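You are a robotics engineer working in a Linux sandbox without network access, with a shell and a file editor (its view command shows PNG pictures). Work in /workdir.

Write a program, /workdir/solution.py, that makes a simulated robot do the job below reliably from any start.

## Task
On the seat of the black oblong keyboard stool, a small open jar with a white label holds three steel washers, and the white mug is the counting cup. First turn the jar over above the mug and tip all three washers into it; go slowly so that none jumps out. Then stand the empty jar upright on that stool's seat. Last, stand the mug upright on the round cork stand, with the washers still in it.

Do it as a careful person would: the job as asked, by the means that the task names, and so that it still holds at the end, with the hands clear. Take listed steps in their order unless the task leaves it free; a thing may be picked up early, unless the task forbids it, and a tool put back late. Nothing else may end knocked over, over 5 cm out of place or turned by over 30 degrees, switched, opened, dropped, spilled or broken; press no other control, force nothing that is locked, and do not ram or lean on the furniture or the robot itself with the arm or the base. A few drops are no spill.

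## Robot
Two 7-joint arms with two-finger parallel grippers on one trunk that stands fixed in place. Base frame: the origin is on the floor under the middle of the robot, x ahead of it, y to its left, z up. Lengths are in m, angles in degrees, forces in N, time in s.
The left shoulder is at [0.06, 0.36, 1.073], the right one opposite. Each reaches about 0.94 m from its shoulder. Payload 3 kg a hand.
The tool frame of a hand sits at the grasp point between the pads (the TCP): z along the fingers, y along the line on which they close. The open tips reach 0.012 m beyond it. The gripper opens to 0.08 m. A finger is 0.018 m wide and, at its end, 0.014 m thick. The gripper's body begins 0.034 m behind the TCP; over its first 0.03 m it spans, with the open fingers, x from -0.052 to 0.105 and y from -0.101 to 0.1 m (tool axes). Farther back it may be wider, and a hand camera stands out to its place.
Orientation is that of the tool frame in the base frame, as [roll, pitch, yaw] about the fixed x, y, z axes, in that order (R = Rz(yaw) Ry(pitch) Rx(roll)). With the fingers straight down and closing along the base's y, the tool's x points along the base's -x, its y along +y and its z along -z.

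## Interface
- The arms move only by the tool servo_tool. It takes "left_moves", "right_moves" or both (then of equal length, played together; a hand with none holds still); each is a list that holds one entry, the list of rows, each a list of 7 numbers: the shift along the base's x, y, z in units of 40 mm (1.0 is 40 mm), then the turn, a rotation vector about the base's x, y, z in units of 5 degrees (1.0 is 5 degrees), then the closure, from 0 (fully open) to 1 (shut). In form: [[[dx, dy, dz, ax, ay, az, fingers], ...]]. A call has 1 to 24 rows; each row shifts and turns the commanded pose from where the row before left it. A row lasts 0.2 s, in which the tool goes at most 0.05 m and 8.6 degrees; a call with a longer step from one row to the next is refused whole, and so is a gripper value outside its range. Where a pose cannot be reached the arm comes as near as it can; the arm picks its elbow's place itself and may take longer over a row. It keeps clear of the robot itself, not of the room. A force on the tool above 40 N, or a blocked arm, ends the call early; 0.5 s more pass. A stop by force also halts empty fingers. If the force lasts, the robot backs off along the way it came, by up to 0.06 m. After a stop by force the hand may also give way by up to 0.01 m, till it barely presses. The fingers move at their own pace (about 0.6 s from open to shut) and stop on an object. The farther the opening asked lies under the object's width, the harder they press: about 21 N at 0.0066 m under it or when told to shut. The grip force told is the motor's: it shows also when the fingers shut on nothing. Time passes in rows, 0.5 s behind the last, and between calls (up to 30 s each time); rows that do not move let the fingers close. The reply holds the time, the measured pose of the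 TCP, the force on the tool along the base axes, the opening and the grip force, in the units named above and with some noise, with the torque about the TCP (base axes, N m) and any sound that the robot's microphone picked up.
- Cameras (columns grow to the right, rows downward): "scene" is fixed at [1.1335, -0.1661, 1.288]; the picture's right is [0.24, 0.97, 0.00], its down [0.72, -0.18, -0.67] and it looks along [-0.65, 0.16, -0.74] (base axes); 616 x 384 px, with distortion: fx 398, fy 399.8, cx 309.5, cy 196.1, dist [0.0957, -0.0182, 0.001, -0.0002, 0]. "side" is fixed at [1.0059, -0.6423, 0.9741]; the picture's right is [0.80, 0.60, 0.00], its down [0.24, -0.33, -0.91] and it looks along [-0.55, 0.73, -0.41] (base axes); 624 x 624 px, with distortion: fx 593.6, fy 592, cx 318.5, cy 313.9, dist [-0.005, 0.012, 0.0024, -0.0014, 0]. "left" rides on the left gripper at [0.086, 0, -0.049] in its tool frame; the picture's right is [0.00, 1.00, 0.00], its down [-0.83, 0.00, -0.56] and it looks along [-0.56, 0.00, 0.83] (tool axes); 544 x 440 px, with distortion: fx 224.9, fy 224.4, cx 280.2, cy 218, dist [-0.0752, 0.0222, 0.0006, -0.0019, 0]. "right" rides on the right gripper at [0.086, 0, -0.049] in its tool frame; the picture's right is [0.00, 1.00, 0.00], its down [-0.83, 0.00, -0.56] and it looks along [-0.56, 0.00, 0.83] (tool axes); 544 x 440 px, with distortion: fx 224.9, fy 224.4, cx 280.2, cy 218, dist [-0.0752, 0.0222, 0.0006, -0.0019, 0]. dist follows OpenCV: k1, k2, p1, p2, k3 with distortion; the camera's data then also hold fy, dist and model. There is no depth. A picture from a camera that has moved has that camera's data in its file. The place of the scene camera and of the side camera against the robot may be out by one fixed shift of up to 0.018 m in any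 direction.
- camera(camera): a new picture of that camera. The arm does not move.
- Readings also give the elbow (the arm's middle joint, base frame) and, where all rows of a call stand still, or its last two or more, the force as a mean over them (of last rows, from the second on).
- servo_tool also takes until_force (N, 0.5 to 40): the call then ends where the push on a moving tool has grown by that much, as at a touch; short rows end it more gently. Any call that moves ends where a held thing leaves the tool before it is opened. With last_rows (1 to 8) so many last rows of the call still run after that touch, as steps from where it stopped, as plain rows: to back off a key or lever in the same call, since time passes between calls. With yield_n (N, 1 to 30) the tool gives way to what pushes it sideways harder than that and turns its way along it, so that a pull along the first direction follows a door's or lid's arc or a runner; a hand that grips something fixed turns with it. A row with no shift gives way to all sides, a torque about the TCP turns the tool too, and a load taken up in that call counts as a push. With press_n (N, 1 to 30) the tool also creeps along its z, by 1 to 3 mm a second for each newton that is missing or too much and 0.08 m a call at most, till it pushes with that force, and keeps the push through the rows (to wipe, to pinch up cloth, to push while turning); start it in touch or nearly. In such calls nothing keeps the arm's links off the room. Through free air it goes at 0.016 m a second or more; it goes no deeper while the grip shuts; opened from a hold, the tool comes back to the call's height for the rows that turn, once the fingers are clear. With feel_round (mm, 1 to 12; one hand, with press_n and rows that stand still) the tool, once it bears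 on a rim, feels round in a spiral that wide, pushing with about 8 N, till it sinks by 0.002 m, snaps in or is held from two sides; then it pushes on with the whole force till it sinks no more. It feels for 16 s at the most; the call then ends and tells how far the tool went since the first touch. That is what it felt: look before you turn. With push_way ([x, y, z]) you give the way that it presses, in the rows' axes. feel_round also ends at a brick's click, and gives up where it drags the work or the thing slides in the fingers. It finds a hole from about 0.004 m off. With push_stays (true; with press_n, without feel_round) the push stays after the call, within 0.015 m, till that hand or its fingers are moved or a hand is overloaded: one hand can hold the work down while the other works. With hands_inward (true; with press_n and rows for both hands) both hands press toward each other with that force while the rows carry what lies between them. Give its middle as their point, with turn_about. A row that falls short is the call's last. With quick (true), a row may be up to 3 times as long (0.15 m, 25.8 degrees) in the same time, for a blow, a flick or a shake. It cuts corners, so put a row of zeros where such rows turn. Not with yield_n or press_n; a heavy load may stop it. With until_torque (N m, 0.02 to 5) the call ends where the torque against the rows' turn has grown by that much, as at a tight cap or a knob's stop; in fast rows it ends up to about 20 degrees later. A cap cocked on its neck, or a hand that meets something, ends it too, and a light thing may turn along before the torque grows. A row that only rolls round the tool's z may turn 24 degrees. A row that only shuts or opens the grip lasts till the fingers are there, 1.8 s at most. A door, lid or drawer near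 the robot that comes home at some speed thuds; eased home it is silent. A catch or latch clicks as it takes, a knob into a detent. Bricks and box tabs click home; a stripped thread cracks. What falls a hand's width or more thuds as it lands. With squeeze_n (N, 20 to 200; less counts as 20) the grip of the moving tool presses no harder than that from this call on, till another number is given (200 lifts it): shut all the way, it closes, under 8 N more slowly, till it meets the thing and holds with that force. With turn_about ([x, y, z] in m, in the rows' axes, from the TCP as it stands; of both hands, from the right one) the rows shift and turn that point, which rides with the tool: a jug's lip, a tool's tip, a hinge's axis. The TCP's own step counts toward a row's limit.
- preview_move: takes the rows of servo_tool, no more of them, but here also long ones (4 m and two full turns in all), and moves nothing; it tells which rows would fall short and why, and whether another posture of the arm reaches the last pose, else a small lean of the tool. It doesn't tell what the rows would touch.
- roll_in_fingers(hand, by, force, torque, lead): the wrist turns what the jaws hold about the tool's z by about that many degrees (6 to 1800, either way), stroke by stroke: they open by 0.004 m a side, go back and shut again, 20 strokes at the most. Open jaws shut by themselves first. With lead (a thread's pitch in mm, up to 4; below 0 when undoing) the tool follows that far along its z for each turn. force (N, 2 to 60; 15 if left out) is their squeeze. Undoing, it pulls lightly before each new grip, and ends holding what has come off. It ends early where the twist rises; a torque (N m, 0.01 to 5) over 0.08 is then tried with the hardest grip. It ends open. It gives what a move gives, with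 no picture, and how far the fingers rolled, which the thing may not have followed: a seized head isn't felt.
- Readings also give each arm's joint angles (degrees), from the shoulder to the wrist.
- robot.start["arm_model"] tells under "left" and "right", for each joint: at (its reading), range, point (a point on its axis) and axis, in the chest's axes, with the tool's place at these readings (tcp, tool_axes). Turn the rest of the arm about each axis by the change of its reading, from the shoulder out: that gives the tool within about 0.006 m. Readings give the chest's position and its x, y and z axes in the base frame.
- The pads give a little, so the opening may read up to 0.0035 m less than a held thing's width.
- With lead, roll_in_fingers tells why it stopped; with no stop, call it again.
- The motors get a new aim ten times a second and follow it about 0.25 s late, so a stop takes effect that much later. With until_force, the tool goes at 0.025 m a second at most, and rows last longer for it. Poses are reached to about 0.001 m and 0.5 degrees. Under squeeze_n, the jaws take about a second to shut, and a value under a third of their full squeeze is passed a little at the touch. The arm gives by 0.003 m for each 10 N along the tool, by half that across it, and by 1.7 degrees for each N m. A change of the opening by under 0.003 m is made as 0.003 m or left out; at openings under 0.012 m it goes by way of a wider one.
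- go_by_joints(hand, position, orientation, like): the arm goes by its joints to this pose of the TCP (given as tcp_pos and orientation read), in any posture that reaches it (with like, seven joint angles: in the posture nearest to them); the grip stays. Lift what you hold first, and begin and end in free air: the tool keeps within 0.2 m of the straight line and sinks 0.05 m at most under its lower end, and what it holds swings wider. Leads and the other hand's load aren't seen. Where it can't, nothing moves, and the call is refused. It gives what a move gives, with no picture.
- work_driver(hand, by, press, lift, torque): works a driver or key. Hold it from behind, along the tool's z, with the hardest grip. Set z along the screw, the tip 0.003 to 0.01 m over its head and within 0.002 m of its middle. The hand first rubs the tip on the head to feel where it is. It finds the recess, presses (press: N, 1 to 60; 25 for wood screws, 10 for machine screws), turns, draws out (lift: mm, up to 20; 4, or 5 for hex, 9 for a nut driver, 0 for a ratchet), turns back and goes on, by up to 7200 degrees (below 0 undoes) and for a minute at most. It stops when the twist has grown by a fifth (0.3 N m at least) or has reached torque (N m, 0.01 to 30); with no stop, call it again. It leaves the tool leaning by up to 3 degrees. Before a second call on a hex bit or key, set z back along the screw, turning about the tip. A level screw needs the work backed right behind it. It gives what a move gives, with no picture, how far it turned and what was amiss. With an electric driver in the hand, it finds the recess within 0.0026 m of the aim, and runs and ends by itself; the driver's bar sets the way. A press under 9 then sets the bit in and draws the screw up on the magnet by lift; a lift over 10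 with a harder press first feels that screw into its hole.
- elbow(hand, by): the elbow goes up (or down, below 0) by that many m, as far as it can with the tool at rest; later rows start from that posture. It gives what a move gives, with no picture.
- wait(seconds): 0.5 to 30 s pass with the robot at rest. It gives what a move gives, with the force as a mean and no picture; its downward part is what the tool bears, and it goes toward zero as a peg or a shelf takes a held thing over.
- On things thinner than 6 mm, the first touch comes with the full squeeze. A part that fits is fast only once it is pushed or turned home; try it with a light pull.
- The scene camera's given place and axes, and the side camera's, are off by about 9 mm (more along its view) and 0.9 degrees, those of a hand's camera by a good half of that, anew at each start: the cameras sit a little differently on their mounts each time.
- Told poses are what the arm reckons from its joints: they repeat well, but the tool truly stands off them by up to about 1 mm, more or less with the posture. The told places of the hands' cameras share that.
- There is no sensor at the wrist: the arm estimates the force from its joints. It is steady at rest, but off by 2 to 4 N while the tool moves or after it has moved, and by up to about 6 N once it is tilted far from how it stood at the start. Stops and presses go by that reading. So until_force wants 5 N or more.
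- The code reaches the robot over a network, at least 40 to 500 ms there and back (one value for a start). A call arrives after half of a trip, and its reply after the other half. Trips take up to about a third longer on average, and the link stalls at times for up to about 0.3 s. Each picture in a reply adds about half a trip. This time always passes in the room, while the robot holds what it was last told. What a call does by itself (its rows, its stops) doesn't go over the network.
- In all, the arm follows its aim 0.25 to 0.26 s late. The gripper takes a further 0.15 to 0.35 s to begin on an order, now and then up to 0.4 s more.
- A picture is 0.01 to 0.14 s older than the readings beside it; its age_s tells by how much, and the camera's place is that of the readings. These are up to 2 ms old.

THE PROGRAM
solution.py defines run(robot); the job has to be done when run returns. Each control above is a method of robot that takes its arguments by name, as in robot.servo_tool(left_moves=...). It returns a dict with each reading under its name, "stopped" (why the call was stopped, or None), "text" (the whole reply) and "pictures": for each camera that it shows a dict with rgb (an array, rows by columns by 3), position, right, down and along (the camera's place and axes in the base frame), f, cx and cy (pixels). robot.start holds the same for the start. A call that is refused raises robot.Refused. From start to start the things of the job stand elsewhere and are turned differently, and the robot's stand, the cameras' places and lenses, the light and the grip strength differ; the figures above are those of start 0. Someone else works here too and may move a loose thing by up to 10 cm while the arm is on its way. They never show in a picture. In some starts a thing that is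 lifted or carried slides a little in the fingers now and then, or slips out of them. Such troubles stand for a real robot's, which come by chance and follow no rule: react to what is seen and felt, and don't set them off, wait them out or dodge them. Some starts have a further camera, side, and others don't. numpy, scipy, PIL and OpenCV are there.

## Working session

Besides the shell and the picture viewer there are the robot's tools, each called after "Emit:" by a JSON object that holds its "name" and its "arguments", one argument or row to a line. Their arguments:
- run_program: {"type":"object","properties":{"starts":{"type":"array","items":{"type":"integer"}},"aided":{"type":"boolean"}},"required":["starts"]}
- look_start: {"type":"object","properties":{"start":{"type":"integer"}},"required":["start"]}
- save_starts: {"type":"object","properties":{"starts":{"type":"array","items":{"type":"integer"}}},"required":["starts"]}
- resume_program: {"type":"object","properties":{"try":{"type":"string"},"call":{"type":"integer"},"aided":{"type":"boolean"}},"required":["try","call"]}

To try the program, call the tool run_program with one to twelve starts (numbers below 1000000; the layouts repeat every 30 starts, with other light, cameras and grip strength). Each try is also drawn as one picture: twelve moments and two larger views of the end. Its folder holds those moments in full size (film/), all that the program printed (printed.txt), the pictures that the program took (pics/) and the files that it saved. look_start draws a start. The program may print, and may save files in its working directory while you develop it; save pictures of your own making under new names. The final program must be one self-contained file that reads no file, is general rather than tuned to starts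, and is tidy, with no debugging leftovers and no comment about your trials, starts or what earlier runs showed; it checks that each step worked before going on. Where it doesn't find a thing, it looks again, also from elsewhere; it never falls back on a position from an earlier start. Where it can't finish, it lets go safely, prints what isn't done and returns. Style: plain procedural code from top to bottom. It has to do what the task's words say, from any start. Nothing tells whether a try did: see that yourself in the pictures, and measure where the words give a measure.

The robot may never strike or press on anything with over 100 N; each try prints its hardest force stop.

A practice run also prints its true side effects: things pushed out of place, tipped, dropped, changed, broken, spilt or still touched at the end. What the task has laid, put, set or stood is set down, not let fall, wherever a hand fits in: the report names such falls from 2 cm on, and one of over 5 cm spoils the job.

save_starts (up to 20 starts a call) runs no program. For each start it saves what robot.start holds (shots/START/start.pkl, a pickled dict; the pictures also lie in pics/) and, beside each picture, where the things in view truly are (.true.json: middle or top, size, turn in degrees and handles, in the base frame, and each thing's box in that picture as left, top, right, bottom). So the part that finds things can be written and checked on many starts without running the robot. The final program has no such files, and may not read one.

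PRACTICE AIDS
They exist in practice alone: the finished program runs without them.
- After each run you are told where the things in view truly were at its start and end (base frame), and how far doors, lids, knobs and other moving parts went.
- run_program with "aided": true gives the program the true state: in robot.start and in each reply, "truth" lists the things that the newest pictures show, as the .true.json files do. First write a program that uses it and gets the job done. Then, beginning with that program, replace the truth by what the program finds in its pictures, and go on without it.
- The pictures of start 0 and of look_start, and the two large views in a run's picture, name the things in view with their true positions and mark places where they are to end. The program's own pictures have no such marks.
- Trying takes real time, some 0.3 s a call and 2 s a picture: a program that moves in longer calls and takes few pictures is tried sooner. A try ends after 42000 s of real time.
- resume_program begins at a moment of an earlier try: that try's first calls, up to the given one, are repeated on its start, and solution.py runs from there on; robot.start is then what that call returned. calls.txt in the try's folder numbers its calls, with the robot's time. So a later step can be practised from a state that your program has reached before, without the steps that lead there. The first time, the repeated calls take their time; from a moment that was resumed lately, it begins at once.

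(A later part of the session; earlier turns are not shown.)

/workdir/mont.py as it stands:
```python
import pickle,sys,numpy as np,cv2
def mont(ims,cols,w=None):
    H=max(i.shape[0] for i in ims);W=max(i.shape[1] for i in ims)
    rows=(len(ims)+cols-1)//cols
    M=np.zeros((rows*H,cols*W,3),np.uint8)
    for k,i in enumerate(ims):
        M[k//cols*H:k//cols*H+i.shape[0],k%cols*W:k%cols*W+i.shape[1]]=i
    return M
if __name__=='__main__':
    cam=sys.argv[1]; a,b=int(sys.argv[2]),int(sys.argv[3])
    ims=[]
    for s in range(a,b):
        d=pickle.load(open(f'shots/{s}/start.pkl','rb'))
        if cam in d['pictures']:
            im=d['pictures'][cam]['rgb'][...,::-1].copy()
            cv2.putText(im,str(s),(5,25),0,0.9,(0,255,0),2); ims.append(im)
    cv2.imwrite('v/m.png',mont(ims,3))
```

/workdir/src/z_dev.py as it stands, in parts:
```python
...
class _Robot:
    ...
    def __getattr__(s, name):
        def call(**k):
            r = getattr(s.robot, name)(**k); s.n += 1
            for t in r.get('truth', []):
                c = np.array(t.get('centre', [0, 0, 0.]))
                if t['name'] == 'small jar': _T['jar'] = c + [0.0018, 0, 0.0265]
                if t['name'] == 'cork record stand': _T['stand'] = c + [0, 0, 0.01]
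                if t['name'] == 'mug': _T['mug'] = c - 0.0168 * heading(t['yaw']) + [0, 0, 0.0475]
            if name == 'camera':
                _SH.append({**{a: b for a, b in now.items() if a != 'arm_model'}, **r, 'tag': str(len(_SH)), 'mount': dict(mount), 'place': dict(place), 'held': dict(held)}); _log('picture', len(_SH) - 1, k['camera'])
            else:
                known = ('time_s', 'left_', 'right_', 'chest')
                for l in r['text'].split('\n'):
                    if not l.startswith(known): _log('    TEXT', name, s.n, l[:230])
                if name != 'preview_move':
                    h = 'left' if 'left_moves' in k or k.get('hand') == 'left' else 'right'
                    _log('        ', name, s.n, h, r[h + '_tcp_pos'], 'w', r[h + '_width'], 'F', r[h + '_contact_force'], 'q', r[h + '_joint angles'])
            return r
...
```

```bash
cd /workdir && cat src/b_vision.py
```

```text
# ---------------------------------------------------------------- pictures

def tool_pose(hand):
    return (np.array(now[hand + "_tcp_pos"]),
            Rotation.from_euler("xyz", now[hand + "_orientation"], degrees=True).as_matrix())


def camera_pose(view):
    axes = np.array([view["right"], view["down"], view["along"]]).T
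    error = mount[view["hand"]]
    return view["position"] + axes @ error[:3], axes @ cv2.Rodrigues(error[3:])[0]


def project(view, points):
    eye, axes = camera_pose(view)
    local = (points - eye) @ axes
    depth = np.maximum(local[..., 2], 1e-4)
    x, y = np.clip(local[..., 0] / depth, -3, 3), np.clip(local[..., 1] / depth, -3, 3)
    k1, k2, p1, p2, k3 = view.get("dist", np.zeros(5))
    r2 = x * x + y * y
    k = 1 + r2 * (k1 + r2 * (k2 + r2 * k3))
    u = view["f"] * (x * k + 2 * p1 * x * y + p2 * (r2 + 2 * x * x)) + view["cx"]
    v = view.get("fy", view["f"]) * (y * k + p1 * (r2 + 2 * y * y) + 2 * p2 * x * y) + view["cy"]
    return np.stack([u, v], -1)


def sample(image, pixels):
    return cv2.remap(image, pixels.astype(np.float32), None, cv2.INTER_LINEAR, borderMode=cv2.BORDER_CONSTANT)


def unhidden(view, parts):
    """A mask of the picture without these convex parts."""
    eye, axes = camera_pose(view)
    mask = np.ones(view["rgb"].shape[:2], np.float32)
    for points in parts:
        ahead = points[unit(points - eye) @ axes[:, 2] > 0.35]
        if len(ahead) > 2:
            cv2.fillConvexPoly(mask, cv2.convexHull(project(view, ahead).astype(np.int32)), 0)
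    return cv2.erode(mask, np.ones((9, 9)), borderValue=0)


def make_view(picture, hand):
    """Adds to a picture, for each thing, a grey picture in which it is bright, and the mask of the hands."""
    view = dict(picture, hand=hand)
    rgb = picture["rgb"].astype(np.float32)
    soft = cv2.GaussianBlur(rgb, (0, 0), 0.8)
    warmth = np.maximum(soft[..., 0] - soft[..., 2], 0)
    white = cv2.GaussianBlur(rgb.min(2), (0, 0), 0.6)
    view["mug"] = view["washer"] = np.log(white + 40)
    view["jar"] = np.log(np.maximum(white - warmth, 0.25 * white) + 40)
    view["stand"] = 2 * np.log((soft[..., 1] + 25) / (soft[..., 2] + 25)) + 0.5 * np.log(soft.mean(2) + 40)
    parts = []
    for other in HANDS:
        own = hand_parts(now[other + "_width"], 0.012)[:5 if other == hand else None]
        parts += [placed(tool_pose(other), points) for points in own]
    view["free"] = unhidden(view, parts)
    return view


def look(robot, hand, past=None):
    """A new view in which the hands are masked, and with them the thing that it has to look past."""
    view = make_view(robot.camera(camera=hand)["pictures"][hand], hand)
    for other, (thing, in_hand) in held.items():
        place[thing] = compose(tool_pose(other), in_hand)
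    if past:
        view["free"] *= unhidden(view, [placed(place[past], points) for points in thing_parts(past)])
    return view


def square(centre, reach, step=0.002):
    x, y = np.mgrid[-reach:reach:step, -reach:reach:step]
    return centre + np.stack([x, y, 0 * x], -1)


def ring_scores(view, thing, grid):
    """For each point of a level grid, how well the picture's edges fit the thing's circle there (up to 1)."""
    radius, half, _ = RING[thing]
    step = grid[1, 0, 0] - grid[0, 0, 0]
    pixels = project(view, grid)
    plan = sample(view[thing], pixels)
    free = (sample(view["free"], pixels) > 0.99).astype(np.float32)
    gx, gy = np.gradient(cv2.GaussianBlur(plan, (0, 0), 0.6))
    weight = free / (np.hypot(gx, gy) + 0.05)
    cells = int((radius + 0.008) / step)
    dx, dy = np.mgrid[-cells:cells + 1, -cells:cells + 1] * step + 1e-9
    r = np.hypot(dx, dy)
    inner, outer = (np.exp(-0.5 * ((r - radius - side * (half + 0.0006)) / 0.0012) ** 2) for side in (-1, 1))
    kernel = -outer if thing == "stand" else inner - outer
    kernel /= np.abs(kernel).sum()
    seen, along_x, along_y = (cv2.filter2D(image, -1, part.astype(np.float32), borderType=cv2.BORDER_CONSTANT)
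                              for image, part in ((free, np.abs(kernel)), (gx * weight, kernel * dx / r),
                                                  (gy * weight, kernel * dy / r)))
    return (along_x + along_y) / np.maximum(seen, 0.7)


def peaks(score, grid, count):
    score, found = score.copy(), []
    for _ in range(count):
        found.append(grid.reshape(-1, 3)[score.argmax()])
        score[np.linalg.norm(grid - found[-1], axis=-1) < 0.015] = -1
    return found


def outline(view, thing, pose):
    """Points on the edges that a circle shows, the way to their dark side, and which of them are clear."""
    radius, half, height = RING[thing]
    axis, out = pose[1][:, 2], circle(1.0, 72) @ pose[1].T
    points = pose[0] + radius * out
    ray = unit(points - camera_pose(view)[0])
    far = np.sum(out * ray, 1) > 0
    across = unit(np.cross(np.cross(axis, out), ray))
    across *= np.sign(np.sum(across * out, 1, keepdims=True))
    if thing == "stand":
        return points - np.outer(~far, axis) * height, across, np.ones(72, bool)
    clear = np.r_[far, ~far] if thing == "mug" else np.ones(144, bool)
    return np.r_[points + half * across, points - half * across], np.r_[across, -across], clear


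def find_edges(view, thing, pose, reach):
    """The bright-to-dark edges within reach (pixels) of the circle's outline."""
    points, dark_side, clear = outline(view, thing, pose)
    pixels = project(view, points)
    normal = unit(project(view, points + 1e-4 * dark_side) - pixels)
    offsets = np.arange(-reach - 1, reach + 1.01, 0.25)
    lines = pixels[:, None] + offsets[:, None] * normal[:, None]
    profile = np.exp(sample(view[thing], lines))
    fall = (profile[:, :-4] - profile[:, 4:]) / profile.mean(1, keepdims=True)
    offsets, rows = offsets[2:-2], np.arange(len(pixels))
    best = np.argmax(fall * np.exp(-0.5 * (offsets / reach) ** 2), 1)
    for _ in range(2):
        best = np.clip(best, 1, len(offsets) - 2)
        best += np.argmax(fall[rows[:, None], best[:, None] + [-1, 0, 1]], 1) - 1
    clear = clear & (sample(view["free"], lines).min(1) > 0.99)
    strength = np.maximum(fall[rows, best], 0)
    found = clear & (strength > 0.025) & (np.abs(offsets[best]) < reach + 0.3)
    return {"view": view, "thing": thing, "pixels": pixels + offsets[best, None] * normal, "normal": normal,
            "weight": found * strength / (strength + 0.05), "clear": clear}


def edge_errors(edges, pose):
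    pixels = project(edges["view"], outline(edges["view"], edges["thing"], pose)[0])
    return np.sum((pixels - edges["pixels"]) * edges["normal"], 1)


def misfit(edges, pose, scale=0.6):
    """Weighted edge errors, in which those far beyond scale (pixels) count little."""
    errors = edge_errors(edges, pose)
    return edges["weight"] * errors / np.sqrt(np.hypot(1, errors / scale) + 0.25 * (errors / scale) ** 2)


def varied(pose, x):
    return pose[0] + x[:3], pose[1] @ cv2.Rodrigues(np.r_[x[3:], 0.0])[0]


def fit_ring(view, thing, guess, slack=0.005, sway=0.05):
    """Fits the circle near a guess that is good to about slack (m) and sway (radians).

    Returns its pose and how much of its outline the picture bears out (up to 1)."""
    sigma, x = np.array([slack] * 3 + [sway] * 2), np.zeros(5)
    millimetre = 0.001 * view["f"] / np.linalg.norm(guess[0] - camera_pose(view)[0])
    for reach in np.array([4, 2.5, 1.5]) * max(1, 0.7 * millimetre):
        edges = find_edges(view, thing, varied(guess, x), reach)
        x = least_squares(lambda y: np.r_[misfit(edges, varied(guess, y)), y / sigma], x,
                          x_scale=sigma, max_nfev=8).x
    pose = varied(guess, x)
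    fits = np.abs(edge_errors(edges, pose)) < max(0.9, 0.45 * millimetre)
    least = 70 if thing == "jar" else 35
    return pose, np.sum(fits * np.minimum(edges["weight"] / 0.6, 1)) / max(edges["clear"].sum(), least)


def find(view, thing, reach=0.13):
    """The pose of an upright thing at or around its last place, or None."""
    last = place[thing]
    pose, support = fit_ring(view, thing, last, slack=0.003)
    if support < 0.7:
        grid = square(last[0], reach + RING[thing][0])
        score = ring_scores(view, thing, grid) * (np.linalg.norm(grid - last[0], axis=-1) < reach)
        fits = [fit_ring(view, thing, (centre, last[1])) for centre in peaks(score, grid, 3)]
        pose, support = max(fits + [(pose, support)], key=lambda fit: fit[1])
    return pose if support > 0.55 and lean(pose) < 15 else None


def find_in_hand(view, hand):
    """The held thing's pose in the tool frame, sought along the way it would slide, or None."""
    thing = held[hand][0]
    last = place[thing]
    guesses = [shifted(last, slide * last[1][:, 2]) for slide in np.arange(-0.036, 0.02, 0.002)]
    guesses.sort(key=lambda guess: -find_edges(view, thing, guess, 2)["weight"].mean())
    pose, support = max((fit_ring(view, thing, guess, slack=0.003, sway=0.08) for guess in [last] + guesses[:3]),
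                        key=lambda fit: fit[1])
    return compose(inverse(tool_pose(hand)), pose) if support > 0.55 else None


def with_handle(view, pose):
    """The mug's pose, turned about its axis till x points at the bright bar of the handle."""
    arc = np.array([(0.048, 0, -0.011), (0.054, 0, -0.011), (0.06, 0, -0.014), (0.066, 0, -0.02), (0.07, 0, -0.03)])
    poses = [(pose[0], pose[1] @ cv2.Rodrigues(UP * angle)[0]) for angle in np.radians(np.arange(0, 360, 3))]
    middle, one_side, other_side = (
        sample(view["mug"], project(view, np.array([placed(turned, arc + [0, side, 0]) for turned in poses])))
        for side in (0, 0.012, -0.012))
    contrast = (middle - np.maximum(one_side, other_side)).mean(1)
    return poses[np.argmax(contrast + np.roll(contrast, 1) + np.roll(contrast, -1))]


def rough_places(views):
    """Searches the space before the robot for the three circles, standing at one common height."""
    best_total, best = 0, {}
    for seat in np.arange(0.38, 0.58, 0.012):
        total, found = 0, {}
        for thing in SHAPE:
            grid = square(np.array([0.65, 0, seat + RING[thing][2]]), 0.45)[50:-50]
            score = sum(cv2.dilate(ring_scores(view, thing, grid), np.ones((9, 9))) for view in views)
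            score = cv2.GaussianBlur(score, (0, 0), 1.5)
            total += score.max()
            if score.max() > (1.0 if thing == "stand" else 0.7):
                found[thing] = (peaks(score, grid, 1)[0], np.eye(3))
        if total > best_total:
            best_total, best = total, found
    return best


def calibrate(views):
    """Fits the mounts of both hand cameras and the poses of the things to all views together."""
    sightings = []
    for thing in list(place):
        seen = [(view, find(view, thing)) for view in views]
        seen = [(view, pose) for view, pose in seen if pose]
        if seen:
            place[thing] = seen[-1][1]
            sightings += [find_edges(view, thing, pose, 1.5) for view, pose in seen
                          if distance(pose, place[thing]) < 0.03]
        else:
            del place[thing]
    guesses = dict(place)
    sigma = np.r_[np.tile([0.005] * 3 + [0.009] * 3, 2), np.tile([0.03] * 3 + [0.1] * 2, len(guesses))]

    def cost(x, scale):
        mount.update(zip(HANDS, x[:12].reshape(2, 6)))
        for thing, part in zip(guesses, x[12:].reshape(-1, 5)):
            place[thing] = varied(guesses[thing], part)
        return np.concatenate([x / sigma] + [misfit(edges, place[edges["thing"]], scale) for edges in sightings])

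    x = np.zeros(len(sigma))
    for scale in (5.0, 0.6):
        x = least_squares(cost, x, x_scale=sigma, max_nfev=10, args=(scale,)).x
    cost(x, 0.6)


def bottom_contrast(view, pose):
    """How far the brightest patch of the jar's bottom, seen through its mouth, stands out from the rest."""
    eye = placed(inverse(pose), camera_pose(view)[0])
    points = square(UP * (0.007 - RING["jar"][2]), 0.024, 0.001).reshape(-1, 3)
    points = points[np.hypot(points[:, 0], points[:, 1]) < 0.023]
    for height in (0.0, MOUTH_HEIGHT):
        crossing = points + (eye - points) * (height - points[:, 2:]) / (eye[2] - points[:, 2:])
        points = points[np.hypot(crossing[:, 0], crossing[:, 1]) < MOUTH_RADIUS - 0.0015]
    if len(points) < 300:
        return None
    dark, bright = np.percentile(sample(view["washer"], project(view, placed(pose, points))[None]), [40, 97])
    return bright - dark


def washer_score(view, centre, reach):
    """How well the best place within reach of the centre, at its height, looks like a washer."""
    grid = square(centre, reach + 0.02, 0.001)
    return ring_scores(view, "washer", grid)[np.linalg.norm(grid - centre, axis=-1) < reach].max()
```

```bash
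cd /workdir && cat src/c_motion.py
```

```text
# ---------------------------------------------------------------- moving

def rows_through(hand, poses):
    rows, last = [], aim[hand]
    for pose in poses:
        turn = Rotation.from_matrix(pose[1] @ last[1].T).as_rotvec(degrees=True)
        rows.append([*map(float, (pose[0] - last[0]) / 0.04), *map(float, turn / 5), closure[hand]])
        last = pose
    return rows


def reachable(robot, hand, poses):
    reply = robot.preview_move(**{hand + "_moves": [rows_through(hand, poses)]})
    return "fall short" not in reply["text"]


def glide(robot, hand, poses, step=0.025, turn=6, **options):
    """Moves through the poses with step (m) and turn (degrees) a row. Tells whether it got there."""
    way = between(aim[hand], poses, step, turn)
    for first in range(0, len(way), 24):
        part = way[first:first + 24]
        now.update(robot.servo_tool(**{hand + "_moves": [rows_through(hand, part)]}, **options))
        aim[hand] = part[-1]
        if "left the tool" in (now["stopped"] or "") or now[hand + "_width"] < 0.002:
            held.pop(hand, None)
        if now["stopped"] or distance(tool_pose(hand), aim[hand]) > 0.006:
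            aim[hand] = tool_pose(hand)
            return False
    return True


def swing(robot, hand, pose):
    """Brings an arm into its working posture, in free air."""
    angles = Rotation.from_matrix(pose[1]).as_euler("xyz", degrees=True)
    now.update(robot.go_by_joints(hand=hand, position=pose[0].tolist(), orientation=angles.tolist(),
                                  like=POSTURE[hand]))
    aim[hand] = tool_pose(hand)


def set_fingers(robot, hand, value):
    if value != SHUT:
        held.pop(hand, None)
    closure[hand] = value
    glide(robot, hand, [aim[hand]])


def others(hand):
    return [thing for thing in place if hand not in held or thing != held[hand][0]]


def load_points(hand):
    """Points on the hand and on what it holds, in the tool frame."""
    points = hand_points(now[hand + "_width"])
    return np.vstack([points, thing_points(*held[hand])]) if hand in held else points


def travel(robot, hand, goal, step=0.025, turn=6):
    """Goes to the goal, straight or else as low over the things as is clear."""
    start, points, things = aim[hand], load_points(hand), others(hand)
    margin = min(0.015, clearance(points, [start], things), clearance(points, [goal], things)) - 0.002
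    way = [start, goal]
    for rise in np.arange(0, 0.2, 0.015):
        if clearance(points, way[-3:-1] if len(way) > 2 else way, things) >= max(margin, 0.003):
            break
        top = max(start[0][2], goal[0][2]) + rise
        way = [start] + [shifted(pose, UP * (top - pose[0][2])) for pose in (start, goal)] + [goal]
    return glide(robot, hand, way[1:], step, turn)


def camera_at(position, azimuth, pitch):
    rotation = facing(azimuth, pitch)
    return position - rotation @ CAMERA, rotation


def watch_from(robot, hand, position):
    return travel(robot, hand, camera_at(position, *GAZE[hand]), step=0.035, turn=7)


def park(robot, hand):
    """Puts a free hand to its own side, from where it sees the mug."""
    side = 1 if hand == "left" else -1
    mug, jar = place["mug"][0], place["jar"][0]
    y = side * max(side * mug[1] + 0.13, side * jar[1] + (0.2 if hand == "left" else 0.02))
    return watch_from(robot, hand, np.array([mug[0], y, mug[2] + 0.25]))


def inspect(robot, hand, thing, height=0.18):
    """Looks down on a thing, from other places too if need be, and notes its pose. Returns the view or None."""
    offsets = [(0, 0, 0), (0, 0, 0.1), (0, 0.08, 0.07), (0, -0.08, 0.07), (-0.08, 0, 0.07), (0.06, 0, 0.07)]
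    offset = offsets.pop(0)
    for _ in range(9):
        over = place[thing][0]
        watch_from(robot, hand, over + UP * height + offset)
        view = look(robot, hand, past="mug" if thing == "stand" else None)
        pose = find(view, thing, reach=0.13 if not any(offset) else 0.2)
        if pose:
            place[thing] = with_handle(view, pose) if thing == "mug" else pose
            if np.linalg.norm(pose[0] - over - offset) < 0.02:
                return view
            offset = (0, 0, 0)
        elif offsets:
            offset = offsets.pop(0)
        else:
            break
    print("I cannot find the", thing, "standing upright.")
    return None


def confirmed(view, thing, tolerance=0.006):
    """Tells whether the thing stands where it was, and notes its pose if it is seen."""
    last, pose = place[thing], find(view, thing)
    place[thing] = pose or last
    return bool(pose) and distance(pose, last) < tolerance


def grasp(robot, hand, thing, widths):
    set_fingers(robot, hand, SHUT)
    if widths[0] < now[hand + "_width"] < widths[1]:
        held[hand] = (thing, compose(inverse(tool_pose(hand)), place[thing]))
    return hand in held


def measure_hold(robot, hand):
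    """Looks how the held thing sits in the fingers now. Returns the view, or None where it is not seen."""
    for _ in range(2):
        if hand in held:
            view = look(robot, hand)
            in_hand = find_in_hand(view, hand)
            if in_hand:
                held[hand] = (held[hand][0], in_hand)
                place[held[hand][0]] = compose(tool_pose(hand), in_hand)
                return view
    return None


def hand_for(hand, goal, rotation):
    """The tool pose near this rotation that brings the held thing's circle and axis to those of the goal."""
    centre, frame = held[hand][1]
    rotation = turn_onto(rotation @ frame[:, 2], goal[1][:, 2]) @ rotation
    return goal[0] - rotation @ centre, rotation


def lower(robot, hand, goal, tolerance):
    """Lowers the held thing toward the goal till it bears on something. Tells whether that is at the goal."""
    thing = held[hand][0]
    for _ in range(3):
        target = shifted(hand_for(hand, goal, aim[hand][1]), -0.01 * UP)
        touched = not glide(robot, hand, [target], step=0.002, until_force=6)
        measure_hold(robot, hand)
        if hand not in held or not touched:
            break
        if place[thing][0][2] < goal[0][2] + tolerance:
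            return True
        glide(robot, hand, [shifted(aim[hand], 0.004 * UP)])
    return False
```

```bash
cd /workdir && cat src/d_task.py
```

```text
# ---------------------------------------------------------------- finding the things

def survey(robot):
    """Finds the things and calibrates the hand cameras on them. Tells whether jar and mug were found."""
    views = [look(robot, hand) for hand in HANDS]
    place.update(rough_places(views))
    for x, y in ((0.1, -0.05), (-0.12, 0.1)):
        if "mug" not in place or "jar" not in place:
            for hand, side in zip(HANDS, (1, -1)):
                glide(robot, hand, [shifted(aim[hand], np.array([x, side * y, 0.01]))])
            views = [look(robot, hand) for hand in HANDS]
            place.update(rough_places(views))
    if "mug" not in place or "jar" not in place:
        return False
    mug, jar = place["mug"][0], place["jar"][0]
    stations = {"left": [camera_at(mug + [0, 0.1, 0.26], -25, 65), camera_at(mug + [0, -0.03, 0.19], -35, 55),
                         camera_at(mug + [0.04, 0.09, 0.17], -15, 82)],
                "right": [camera_at(jar + [0, 0, 0.29], 40, 45), camera_at(jar + [0, 0.03, 0.21], 30, 62),
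                          camera_at(jar + [-0.06, -0.08, 0.2], 50, 16)]}
    for hand in HANDS:
        swing(robot, hand, stations[hand][0])
        for station in stations[hand]:
            glide(robot, hand, [station], step=0.035, turn=7)
            views.append(look(robot, hand))
        park(robot, hand)
    calibrate(views)
    return "mug" in place and "jar" in place


# ---------------------------------------------------------------- the jar

def jar_grasp(pose, azimuth):
    """The tool's way to a jar in this pose, from above and behind, ending in the grasp."""
    rotation = turn_onto(UP, pose[1][:, 2]) @ facing(azimuth, 16)
    back = -level(rotation[:, 2])
    hold = (foot("jar", pose) + JAR_GRIP_HEIGHT * pose[1][:, 2] + 0.004 * back, rotation)
    return [shifted(hold, 0.07 * back + 0.1 * UP), shifted(hold, 0.06 * back + 0.02 * UP), hold]


def choose_grasp(robot, poses):
    """The first of these jar poses that the open hand can reach with room to spare, and from which azimuth."""
    points, choices = hand_points(0.08), []
    for rank, pose in enumerate(poses):
        for azimuth in range(-40, 101, 10):
            room = clearance(points, jar_grasp(pose, azimuth), ("mug", "stand"))
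            if room > 0.002:
                choices.append((0.001 * rank + 0.00005 * abs(azimuth - 48) - min(room, 0.012), rank, azimuth))
    for _, rank, azimuth in sorted(choices)[:20]:
        way = jar_grasp(poses[rank], azimuth)
        if reachable(robot, "right", [way[0], way[2]]):
            return poses[rank], azimuth
    return None, None


def take_jar(robot):
    """Grasps the jar from the side and lifts it a little away from the mug. Tells whether it is held."""
    pose, azimuth = choose_grasp(robot, [place["jar"]])
    if pose is None:
        print("The hand has no room to grasp the jar.")
        return False
    way = jar_grasp(pose, azimuth)
    if not (travel(robot, "right", way[0]) and confirmed(look(robot, "right"), "jar")
            and confirmed(look(robot, "left"), "mug")):
        return False
    if not (glide(robot, "right", way[1:2], step=0.02) and confirmed(look(robot, "right"), "jar")):
        return False
    hold = jar_grasp((place["jar"][0], pose[1]), azimuth)[2]
    if not (glide(robot, "right", [hold], step=0.005, until_force=12) and confirmed(look(robot, "right"), "jar")
            and grasp(robot, "right", "jar", (0.052, 0.062))):
        release_jar(robot)
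        return False
    mug = thing_points("mug", place["mug"])
    away = level(pose[0] - mug[np.argmin(np.linalg.norm(mug - pose[0], axis=1))])
    lift = [shifted(hold, 0.003 * away + 0.008 * UP), shifted(hold, 0.012 * away + 0.025 * UP)]
    return glide(robot, "right", lift, step=0.006)


def pour_way(azimuth):
    """Tool poses that turn the held jar over, its lip as low over the mug as is clear, and their rolls."""
    rim = place["mug"][0]
    seat = foot("mug", place["mug"])[2]
    centre, frame = held["right"][1]
    hand, jar = hand_points(now["right_width"]), thing_points(*held["right"])
    rolls, poses, rises = np.arange(0, POUR[-1, 0] + 1, 7.5), [], []
    for roll in rolls:
        pitch, beside, before = (np.interp(roll, POUR[:, 0], POUR[:, k]) for k in (1, 2, 3))
        rotation = facing(azimuth, pitch, -roll)
        axis = rotation @ frame[:, 2]
        downhill = unit(axis * axis[2] - UP) * min(1, roll / 60)
        lip = rotation @ centre + MOUTH_HEIGHT * axis + MOUTH_RADIUS * downhill
        pose = (rim + 0.014 * UP + beside * heading(azimuth - 90) - before * heading(azimuth) - lip, rotation)
        rise = 0.0
        while True:
            hand_at, jar_at = (placed(shifted(pose, rise * UP), points) for points in (hand, jar))
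            if (gap(hand_at, ("mug", "stand")) > 0.004 and gap(jar_at, ("mug", "stand")) > 0.0115
                    and min(hand_at[:, 2].min(), jar_at[:, 2].min()) > seat + 0.02):
                break
            rise += 0.003
        poses.append(pose)
        rises.append(rise)
    rises = [max(rises[max(k - 1, 0):k + 2]) if roll < 100 else rises[k] for k, roll in enumerate(rolls)]
    return [shifted(pose, rise * UP) for pose, rise in zip(poses, rises)], rolls, np.array(rises)


def choose_pour(robot):
    """The azimuth from which the jar can be turned over lowest."""
    choices = []
    for azimuth in range(-18, 43, 6):
        way, rolls, rises = pour_way(azimuth)
        choices.append((rises[rolls > 110].mean() + 0.0001 * abs(azimuth - 18), azimuth, way))
    for _, azimuth, way in sorted(choices, key=lambda choice: choice[0]):
        if reachable(robot, "right", way):
            return azimuth
    return None


def jar_sits_well(robot):
    """Tells whether the pads still lie on the jar's straight wall."""
    if not measure_hold(robot, "right"):
        return False
    grip_height = placed(inverse(held["right"][1]), np.zeros(3))[2] + RING["jar"][2]
    return abs(grip_height - JAR_GRIP_HEIGHT) < 0.009


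def tip_jar(robot):
    """Turns the jar over above the mug and upright again. Tells whether it went all the way."""
    azimuth = choose_pour(robot) if jar_sits_well(robot) else None
    if azimuth is None:
        return False
    if not (travel(robot, "right", pour_way(azimuth)[0][0], step=0.01, turn=4) and jar_sits_well(robot)
            and confirmed(look(robot, "left", past="jar"), "mug")):
        return False
    way, rolls, _ = pour_way(azimuth)
    flat = np.searchsorted(rolls, 91)
    tipped = (glide(robot, "right", way[:flat], step=0.012, turn=4)
              and confirmed(look(robot, "left", past="jar"), "mug")
              and glide(robot, "right", way[flat:], step=0.004, turn=1.5))
    if tipped:
        now.update(robot.wait(seconds=1.5))
    back = way[::-1]
    if not tipped:
        height = place["mug"][0][2] + 0.13
        back = [shifted(pose, UP * (height - pose[0][2])) for pose in (aim["right"], way[0])]
    if not glide(robot, "right", back, step=0.012, turn=4):
        glide(robot, "right", [shifted(aim["right"], 0.08 * UP), shifted(way[0], 0.12 * UP)], step=0.012, turn=4)
    return tipped


def bring_jar_back(robot):
    """Brings the jar just over a free spot of the seat, near where it stood. Returns the spot or None."""
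    confirmed(look(robot, "left", past="jar"), "mug")
    free = []
    for spot in spots:
        for offset in np.vstack([circle(radius, 12) for radius in (0.012, 0.025, 0.04)]):
            pose = shifted(spot, turn_onto(UP, spot[1][:, 2]) @ offset)
            if gap(thing_points("jar", pose), ("mug", "stand")) > 0.022:
                free.append(pose)
    spot, azimuth = choose_grasp(robot, free[:12])
    measure_hold(robot, "right")
    if spot is None or "right" not in held:
        return None
    over = shifted(hand_for("right", spot, facing(azimuth, 16)), 0.02 * UP)
    travel(robot, "right", over, step=0.01, turn=4)
    return spot


def release_jar(robot):
    set_fingers(robot, "right", OPEN)
    pose = aim["right"]
    back = -level(pose[1][:, 2])
    glide(robot, "right", [shifted(pose, 0.06 * back + 0.02 * UP), shifted(pose, 0.07 * back + 0.1 * UP)], step=0.015)


def jar_is_empty(view):
    contrast = view and bottom_contrast(view, place["jar"])
    return contrast is not None and contrast < 0.4


def empty_jar(robot, undone):
    """Tips the washers into the mug and stands the jar on the seat. Tells whether both are done."""
    for _ in range(7):
        view = inspect(robot, "left", "mug")
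        if view is None:
            return False
        washers_in_mug = washer_score(view, foot("mug", place["mug"]) + 0.009 * UP, 0.026) > 0.35
        park(robot, "left")
        view = inspect(robot, "right", "jar")
        if view is None:
            return False
        if jar_is_empty(view):
            undone.remove(STEPS[1])
            if washers_in_mug:
                undone.remove(STEPS[0])
            park(robot, "right")
            return True
        spots.append(place["jar"])
        spot = None
        if take_jar(robot):
            for _ in range(3):
                tipped = tip_jar(robot)
                spot = bring_jar_back(robot) if "right" in held else None
                if not tipped or spot is None or jar_is_empty(measure_hold(robot, "right")):
                    break
        let_go_of_jar(robot, spot)
        park(robot, "right")
    return False


def let_go_of_jar(robot, spot=None):
    """Sets a held jar down on the seat and takes the open hand away."""
    for _ in range(2):
        if "right" in held:
            spot = spot or bring_jar_back(robot)
        if "right" in held and spot and lower(robot, "right", spot, 0.015):
            break
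        spot = None
    if closure["right"] != OPEN:
        release_jar(robot)


# ---------------------------------------------------------------- the mug

def on_stand():
    """The mug's pose in the middle of the stand."""
    centre, frame = place["stand"]
    return centre + RING["mug"][2] * frame[:, 2], frame


def mug_pinch(azimuth, pitch, side, depth):
    rim, frame = place["mug"]
    rotation = turn_onto(UP, frame[:, 2]) @ facing(azimuth, pitch)
    return rim - side * RING["mug"][0] * rotation[:, 1] - depth * frame[:, 2], rotation


def choose_pinch(robot):
    """A deep pinch on the mug's wall that has room and is within reach, here and at the stand."""
    points = hand_points(0.08 * (1 - AJAR))
    for side in (1, -1):
        for pitch, depth in ((78, 0.023), (68, 0.018)):
            for azimuth in (-25, -10, -40, 5, -55, 20):
                pinch = mug_pinch(azimuth, pitch, side, depth)
                there = shifted(pinch, on_stand()[0] - place["mug"][0])
                if (clearance(points, [shifted(pinch, 0.06 * UP), pinch], place, hollow=True) > 0.002
                        and gap(placed(there, points), ["jar"]) > 0.005
                        and reachable(robot, "left", [pinch, shifted(there, 0.025 * UP), there])):
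                    return azimuth, pitch, side, depth
    return None


def take_mug(robot):
    """Pinches the mug's wall from above. Tells whether it is held."""
    choice = choose_pinch(robot)
    if choice is None:
        print("The hand has no room to grasp the mug.")
        return False
    closure["left"] = AJAR
    if not (travel(robot, "left", shifted(mug_pinch(*choice), 0.06 * UP)) and confirmed(look(robot, "left"), "mug")):
        return False
    return (glide(robot, "left", [mug_pinch(*choice)], step=0.005, until_force=12)
            and confirmed(look(robot, "left"), "mug") and grasp(robot, "left", "mug", (0.002, 0.012)))


def carry_mug(robot):
    """Carries the mug over the stand in short legs, checking its hold and the stand, and lowers it there."""
    origin = place["mug"]
    for leg in range(8):
        if not measure_hold(robot, "left"):
            return
        in_place = any(confirmed(look(robot, hand, past="mug"), "stand") for hand in HANDS)
        to_go = (on_stand()[0] - place["mug"][0]) * [1, 1, 0]
        pinch_depth = -placed(inverse(held["left"][1]), np.zeros(3))[2]
        below = (np.r_[place["mug"][0][:2], origin[0][2]], origin[1])
        if pinch_depth < 0.01 and gap(thing_points("mug", below), ("jar", "stand")) > 0.005:
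            lower(robot, "left", below, 0.008)
            return
        if leg and in_place and np.linalg.norm(to_go) < 0.005 and lower(robot, "left", on_stand(), 0.006):
            return
        if "left" not in held:
            return
        goal = shifted(hand_for("left", on_stand(), aim["left"][1]), 0.022 * UP)
        if leg == 0:
            goal = shifted(aim["left"], UP * max(goal[0][2] - aim["left"][0][2], 0.02))
        elif np.linalg.norm(to_go) > 0.125:
            goal = shifted(goal, -0.105 * unit(to_go))
        travel(robot, "left", goal, step=0.01, turn=3)
    if "left" in held:
        travel(robot, "left", shifted(hand_for("left", origin, aim["left"][1]), 0.04 * UP), step=0.01, turn=3)


def let_go_of_mug(robot):
    """Sets a held mug down on what is under it and takes the hand away."""
    if closure["left"] == SHUT:
        set_fingers(robot, "left", AJAR)
    if closure["left"] == AJAR:
        glide(robot, "left", [shifted(aim["left"], 0.07 * UP)], step=0.012)
        closure["left"] = OPEN


def find_stand(robot):
    """Looks for the stand at its last place and then on both sides of the mug."""
    seat = foot("mug", place["mug"])
    guesses = [place["stand"]] if "stand" in place else []
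    for guess in guesses + [(seat + [0, y, RING["stand"][2]], np.eye(3)) for y in (0.16, -0.04)]:
        place["stand"] = guess
        if inspect(robot, "left", "stand", height=0.27):
            return True
    del place["stand"]
    return False


def stand_mug(robot, undone):
    """Stands the mug on the cork stand, and checks from both sides that it is there."""
    for _ in range(7):
        if inspect(robot, "left", "mug") is None:
            return
        if ("stand" in place and distance(place["mug"], on_stand()) < 0.012
                and confirmed(look(robot, "right", past="mug"), "stand")):
            undone.remove(STEPS[2])
            return
        if not find_stand(robot):
            return
        if take_mug(robot):
            carry_mug(robot)
        let_go_of_mug(robot)


# ---------------------------------------------------------------- the job

STEPS = ("tipping the washers into the mug", "standing the empty jar on the seat", "standing the mug on the cork stand")


def run(robot):
    for store in (now, place, held, spots):
        store.clear()
    now.update(robot.start)
    for hand in HANDS:
        aim[hand], closure[hand], mount[hand] = tool_pose(hand), OPEN, np.zeros(6)
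    undone = list(STEPS)
    if survey(robot) and empty_jar(robot, undone):
        stand_mug(robot, undone)
        park(robot, "left")
    print("Not done: " + "; ".join(undone) + "." if undone else "All done.")
```

```bash
cd /workdir && sed -i "s/if not l.startswith(known): _log/if not l.startswith(known) and 'joints allow a turn' not in l: _log/" src/z_dev.py && sed -i "s/L=open(d+'\/log.txt').read().split('\\\\n');/L=[l for l in open(d+'\/log.txt').read().split('\\\\n') if 'joints allow a turn' not in l];/" events.py && head -5 events.py && python3 events.py 011 10 12 13 14 15 16 17 18 | cut -c1-200 | head -120
```

```text
import sys,glob,re,pickle,numpy as np
for d in sorted(glob.glob(f'runs/{sys.argv[1]}_*'),key=lambda s:int(s.split('start')[1])):
    if len(sys.argv)>2 and d.split('start')[1] not in sys.argv[2:]: continue
    L=[l for l in open(d+'/log.txt').read().split('\n') if 'joints allow a turn' not in l]; out=[]; last={}; cal=False; errs=[]
    for l in L:
011_start10 bc [1.1, 1.03, 0.14, 0.16] ws [0.14, 0.15, 0.72] mug [ 0.9 -1.8  0.2] jar [ 0.5 -1.5  0.2] stand [ 0.3 -1.4  1.1]
      47.8 jar_sits_well -> False
      47.8 tip_jar -> False
      47.8 TEXT servo_tool 38 stopped in row 3 (right hand): the held thing left the tool; the commanded pose is now the measured one
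      51.2 glide right [P] 0.010 4 -> False
      81.4 slid right [-6. -1.  2.]
      94.9 TEXT servo_tool 68 heard: thud, thud
      115.9 slid right [-6. -0.  3.]
011_start12 bc [1.11, 0.05, 0.17] ws [0.16, 0.47] mug [ 0.3 -1.6  0.6] jar [-0.6 -2.1 -0.9] stand [ 1.1 -0.8  0.8]
      81.0 TEXT servo_tool 43 heard: thud, thud
011_start13 bc [1.12, 0.09, 0.17] ws [0.17, 0.72] mug [-0.8  0.7 -0.3] jar [-1.1  0.5 -1.7] stand [-0.7  1.8 -0.1]
      65.7 TEXT servo_tool 43 heard: thud, thud
011_start14 bc [1.13, 0.16, 0.18] ws [0.15, 0.71] mug [-0.1 -1.6 -0.3] jar [-0.6 -1.3 -0.7] stand [-0.2 -1.1 -0.5]
011_start15 bc [1.09, 0.12, 0.18] ws [0.16, 0.61] mug [1.6 0.9 0.8] jar [ 0.9  1.1 -0.8] stand [2.  1.3 1.4]
      62.7 TEXT servo_tool 43 heard: thud
011_start16 bc [1.07, 0.06, 0.16] ws [0.14, 0.6] mug [1.  0.2 0.5] jar [ 0.3  0.3 -0.6] stand [2.  0.5 0.9]
      145.2 glide left [P] step=0.002 until_force=6 -> True
      145.2 lower left P 0.006 -> False
011_start17 bc [1.1, 0.09, 0.2] ws [0.13, 0.56] mug [ 0.2 -1.2  0.6] jar [-0.4 -0.6  0.2] stand [-0.9  0.8  0.5]
011_start18 bc [1.09, 0.07, 0.09] ws [0.14, 0.7] mug [ 1.3 -1.4  0.8] jar [ 0.4 -0.8  0.2] stand [ 2.3 -1.1  1.1]
      58.9 TEXT servo_tool 43 heard: thud, thud
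```

```bash
cd /workdir && cat ev.py show.py; ls runs | tail -30; ls runs/011_start3
```

```text
import pickle,json,glob,numpy as np,os,sys,time
exec(open('/workdir/src/a_model.py').read()+open('/workdir/src/b_vision.py').read())
np.set_printoptions(precision=1,suppress=True,linewidth=220)
def true_rings(things):
    T={}
    for t in things:
        c=np.array(t.get('centre',[0,0,0.]))
        if t['name']=='small jar': T['jar']=c+[0.0018,0,RING['jar'][2]-0.043]
        if t['name']=='cork record stand': T['stand']=c+[0,0,0.01]
        if t['name']=='mug':
            T['mug']=c-0.0168*heading(t['yaw'])+[0,0,RING['mug'][2]-0.0475]; T['yaw']=t['yaw']
    return T
def reset():
    for d in (now,aim,closure,place,held): d.clear()
    for h in HANDS: mount[h]=np.zeros(6)
def load_start(s):
    d=pickle.load(open(f'shots/{s}/start.pkl','rb')); th=[]; reset(); now.update(d)
    for c in d['pictures']: th+=json.load(open(f'shots/{s}/pics/000_{c}.true.json'))['things']
    return [make_view(d['pictures'][h],h) for h in HANDS],true_rings(th)
def load_run(run):
    V=[]; reset()
    for r in pickle.load(open(f'runs/{run}/shots.pkl','rb')):
        now.update(r)
        for c,p in r['pictures'].items():
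            if c in HANDS:
                v=make_view(p,c); v['tag']=r['tag']; v['T']=true_rings(r.get('truth',[])); v['r']=r; V.append(v)
    return V
def draw(v,items,scale=1):
    im=cv2.resize(v['rgb'][...,::-1],None,fx=scale,fy=scale,interpolation=cv2.INTER_CUBIC)
    for kind,pose in items:
        P,_,u=outline(v,kind,pose)
        for p in project(v,P[u]): cv2.circle(im,(int((p[0]+.5)*scale),int((p[1]+.5)*scale)),1,(0,255,0),-1)
    return im
import pickle,cv2,sys,numpy as np
from mont import mont
ims=[]
for a in sys.argv[1:]:
    run,tags=a.split(':'); T=[]
    for t in tags.split(','):
        T+=[str(i) for i in range(int(t.split('-')[0]),int(t.split('-')[1])+1)] if '-' in t else [t]
    for r in pickle.load(open(f'runs/{run}/shots.pkl','rb')):
        if r['tag'] in T:
            for c,p in r['pictures'].items():
                im=cv2.resize(p['rgb'][...,::-1].copy(),(544,440)); cv2.putText(im,f"{run[4:]} #{r['tag']} {c} {r['time_s']}",(5,20),0,0.6,(0,255,0),2); ims.append(im)
im=mont(ims,4 if len(ims)>6 else 3)
if im.shape[1]>1700: im=cv2.resize(im,None,fx=1700/im.shape[1],fy=1700/im.shape[1],interpolation=cv2.INTER_AREA)
cv2.imwrite('v/m.png',im)
004_start5
005_start5
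006_start5
007_start0
007_start1
007_start2
007_start3
007_start4
007_start6
008_start0
008_start3
008_start5
008_start7
008_start8
008_start9
009_start0
009_start7
010_start7
011_start10
011_start12
011_start13
011_start14
011_start15
011_start16
011_start17
011_start18
011_start19
011_start3
011_start5
011_start9
calls.txt
film
film.png
log.txt
pics
printed.txt
shots.pkl
solution.py
```

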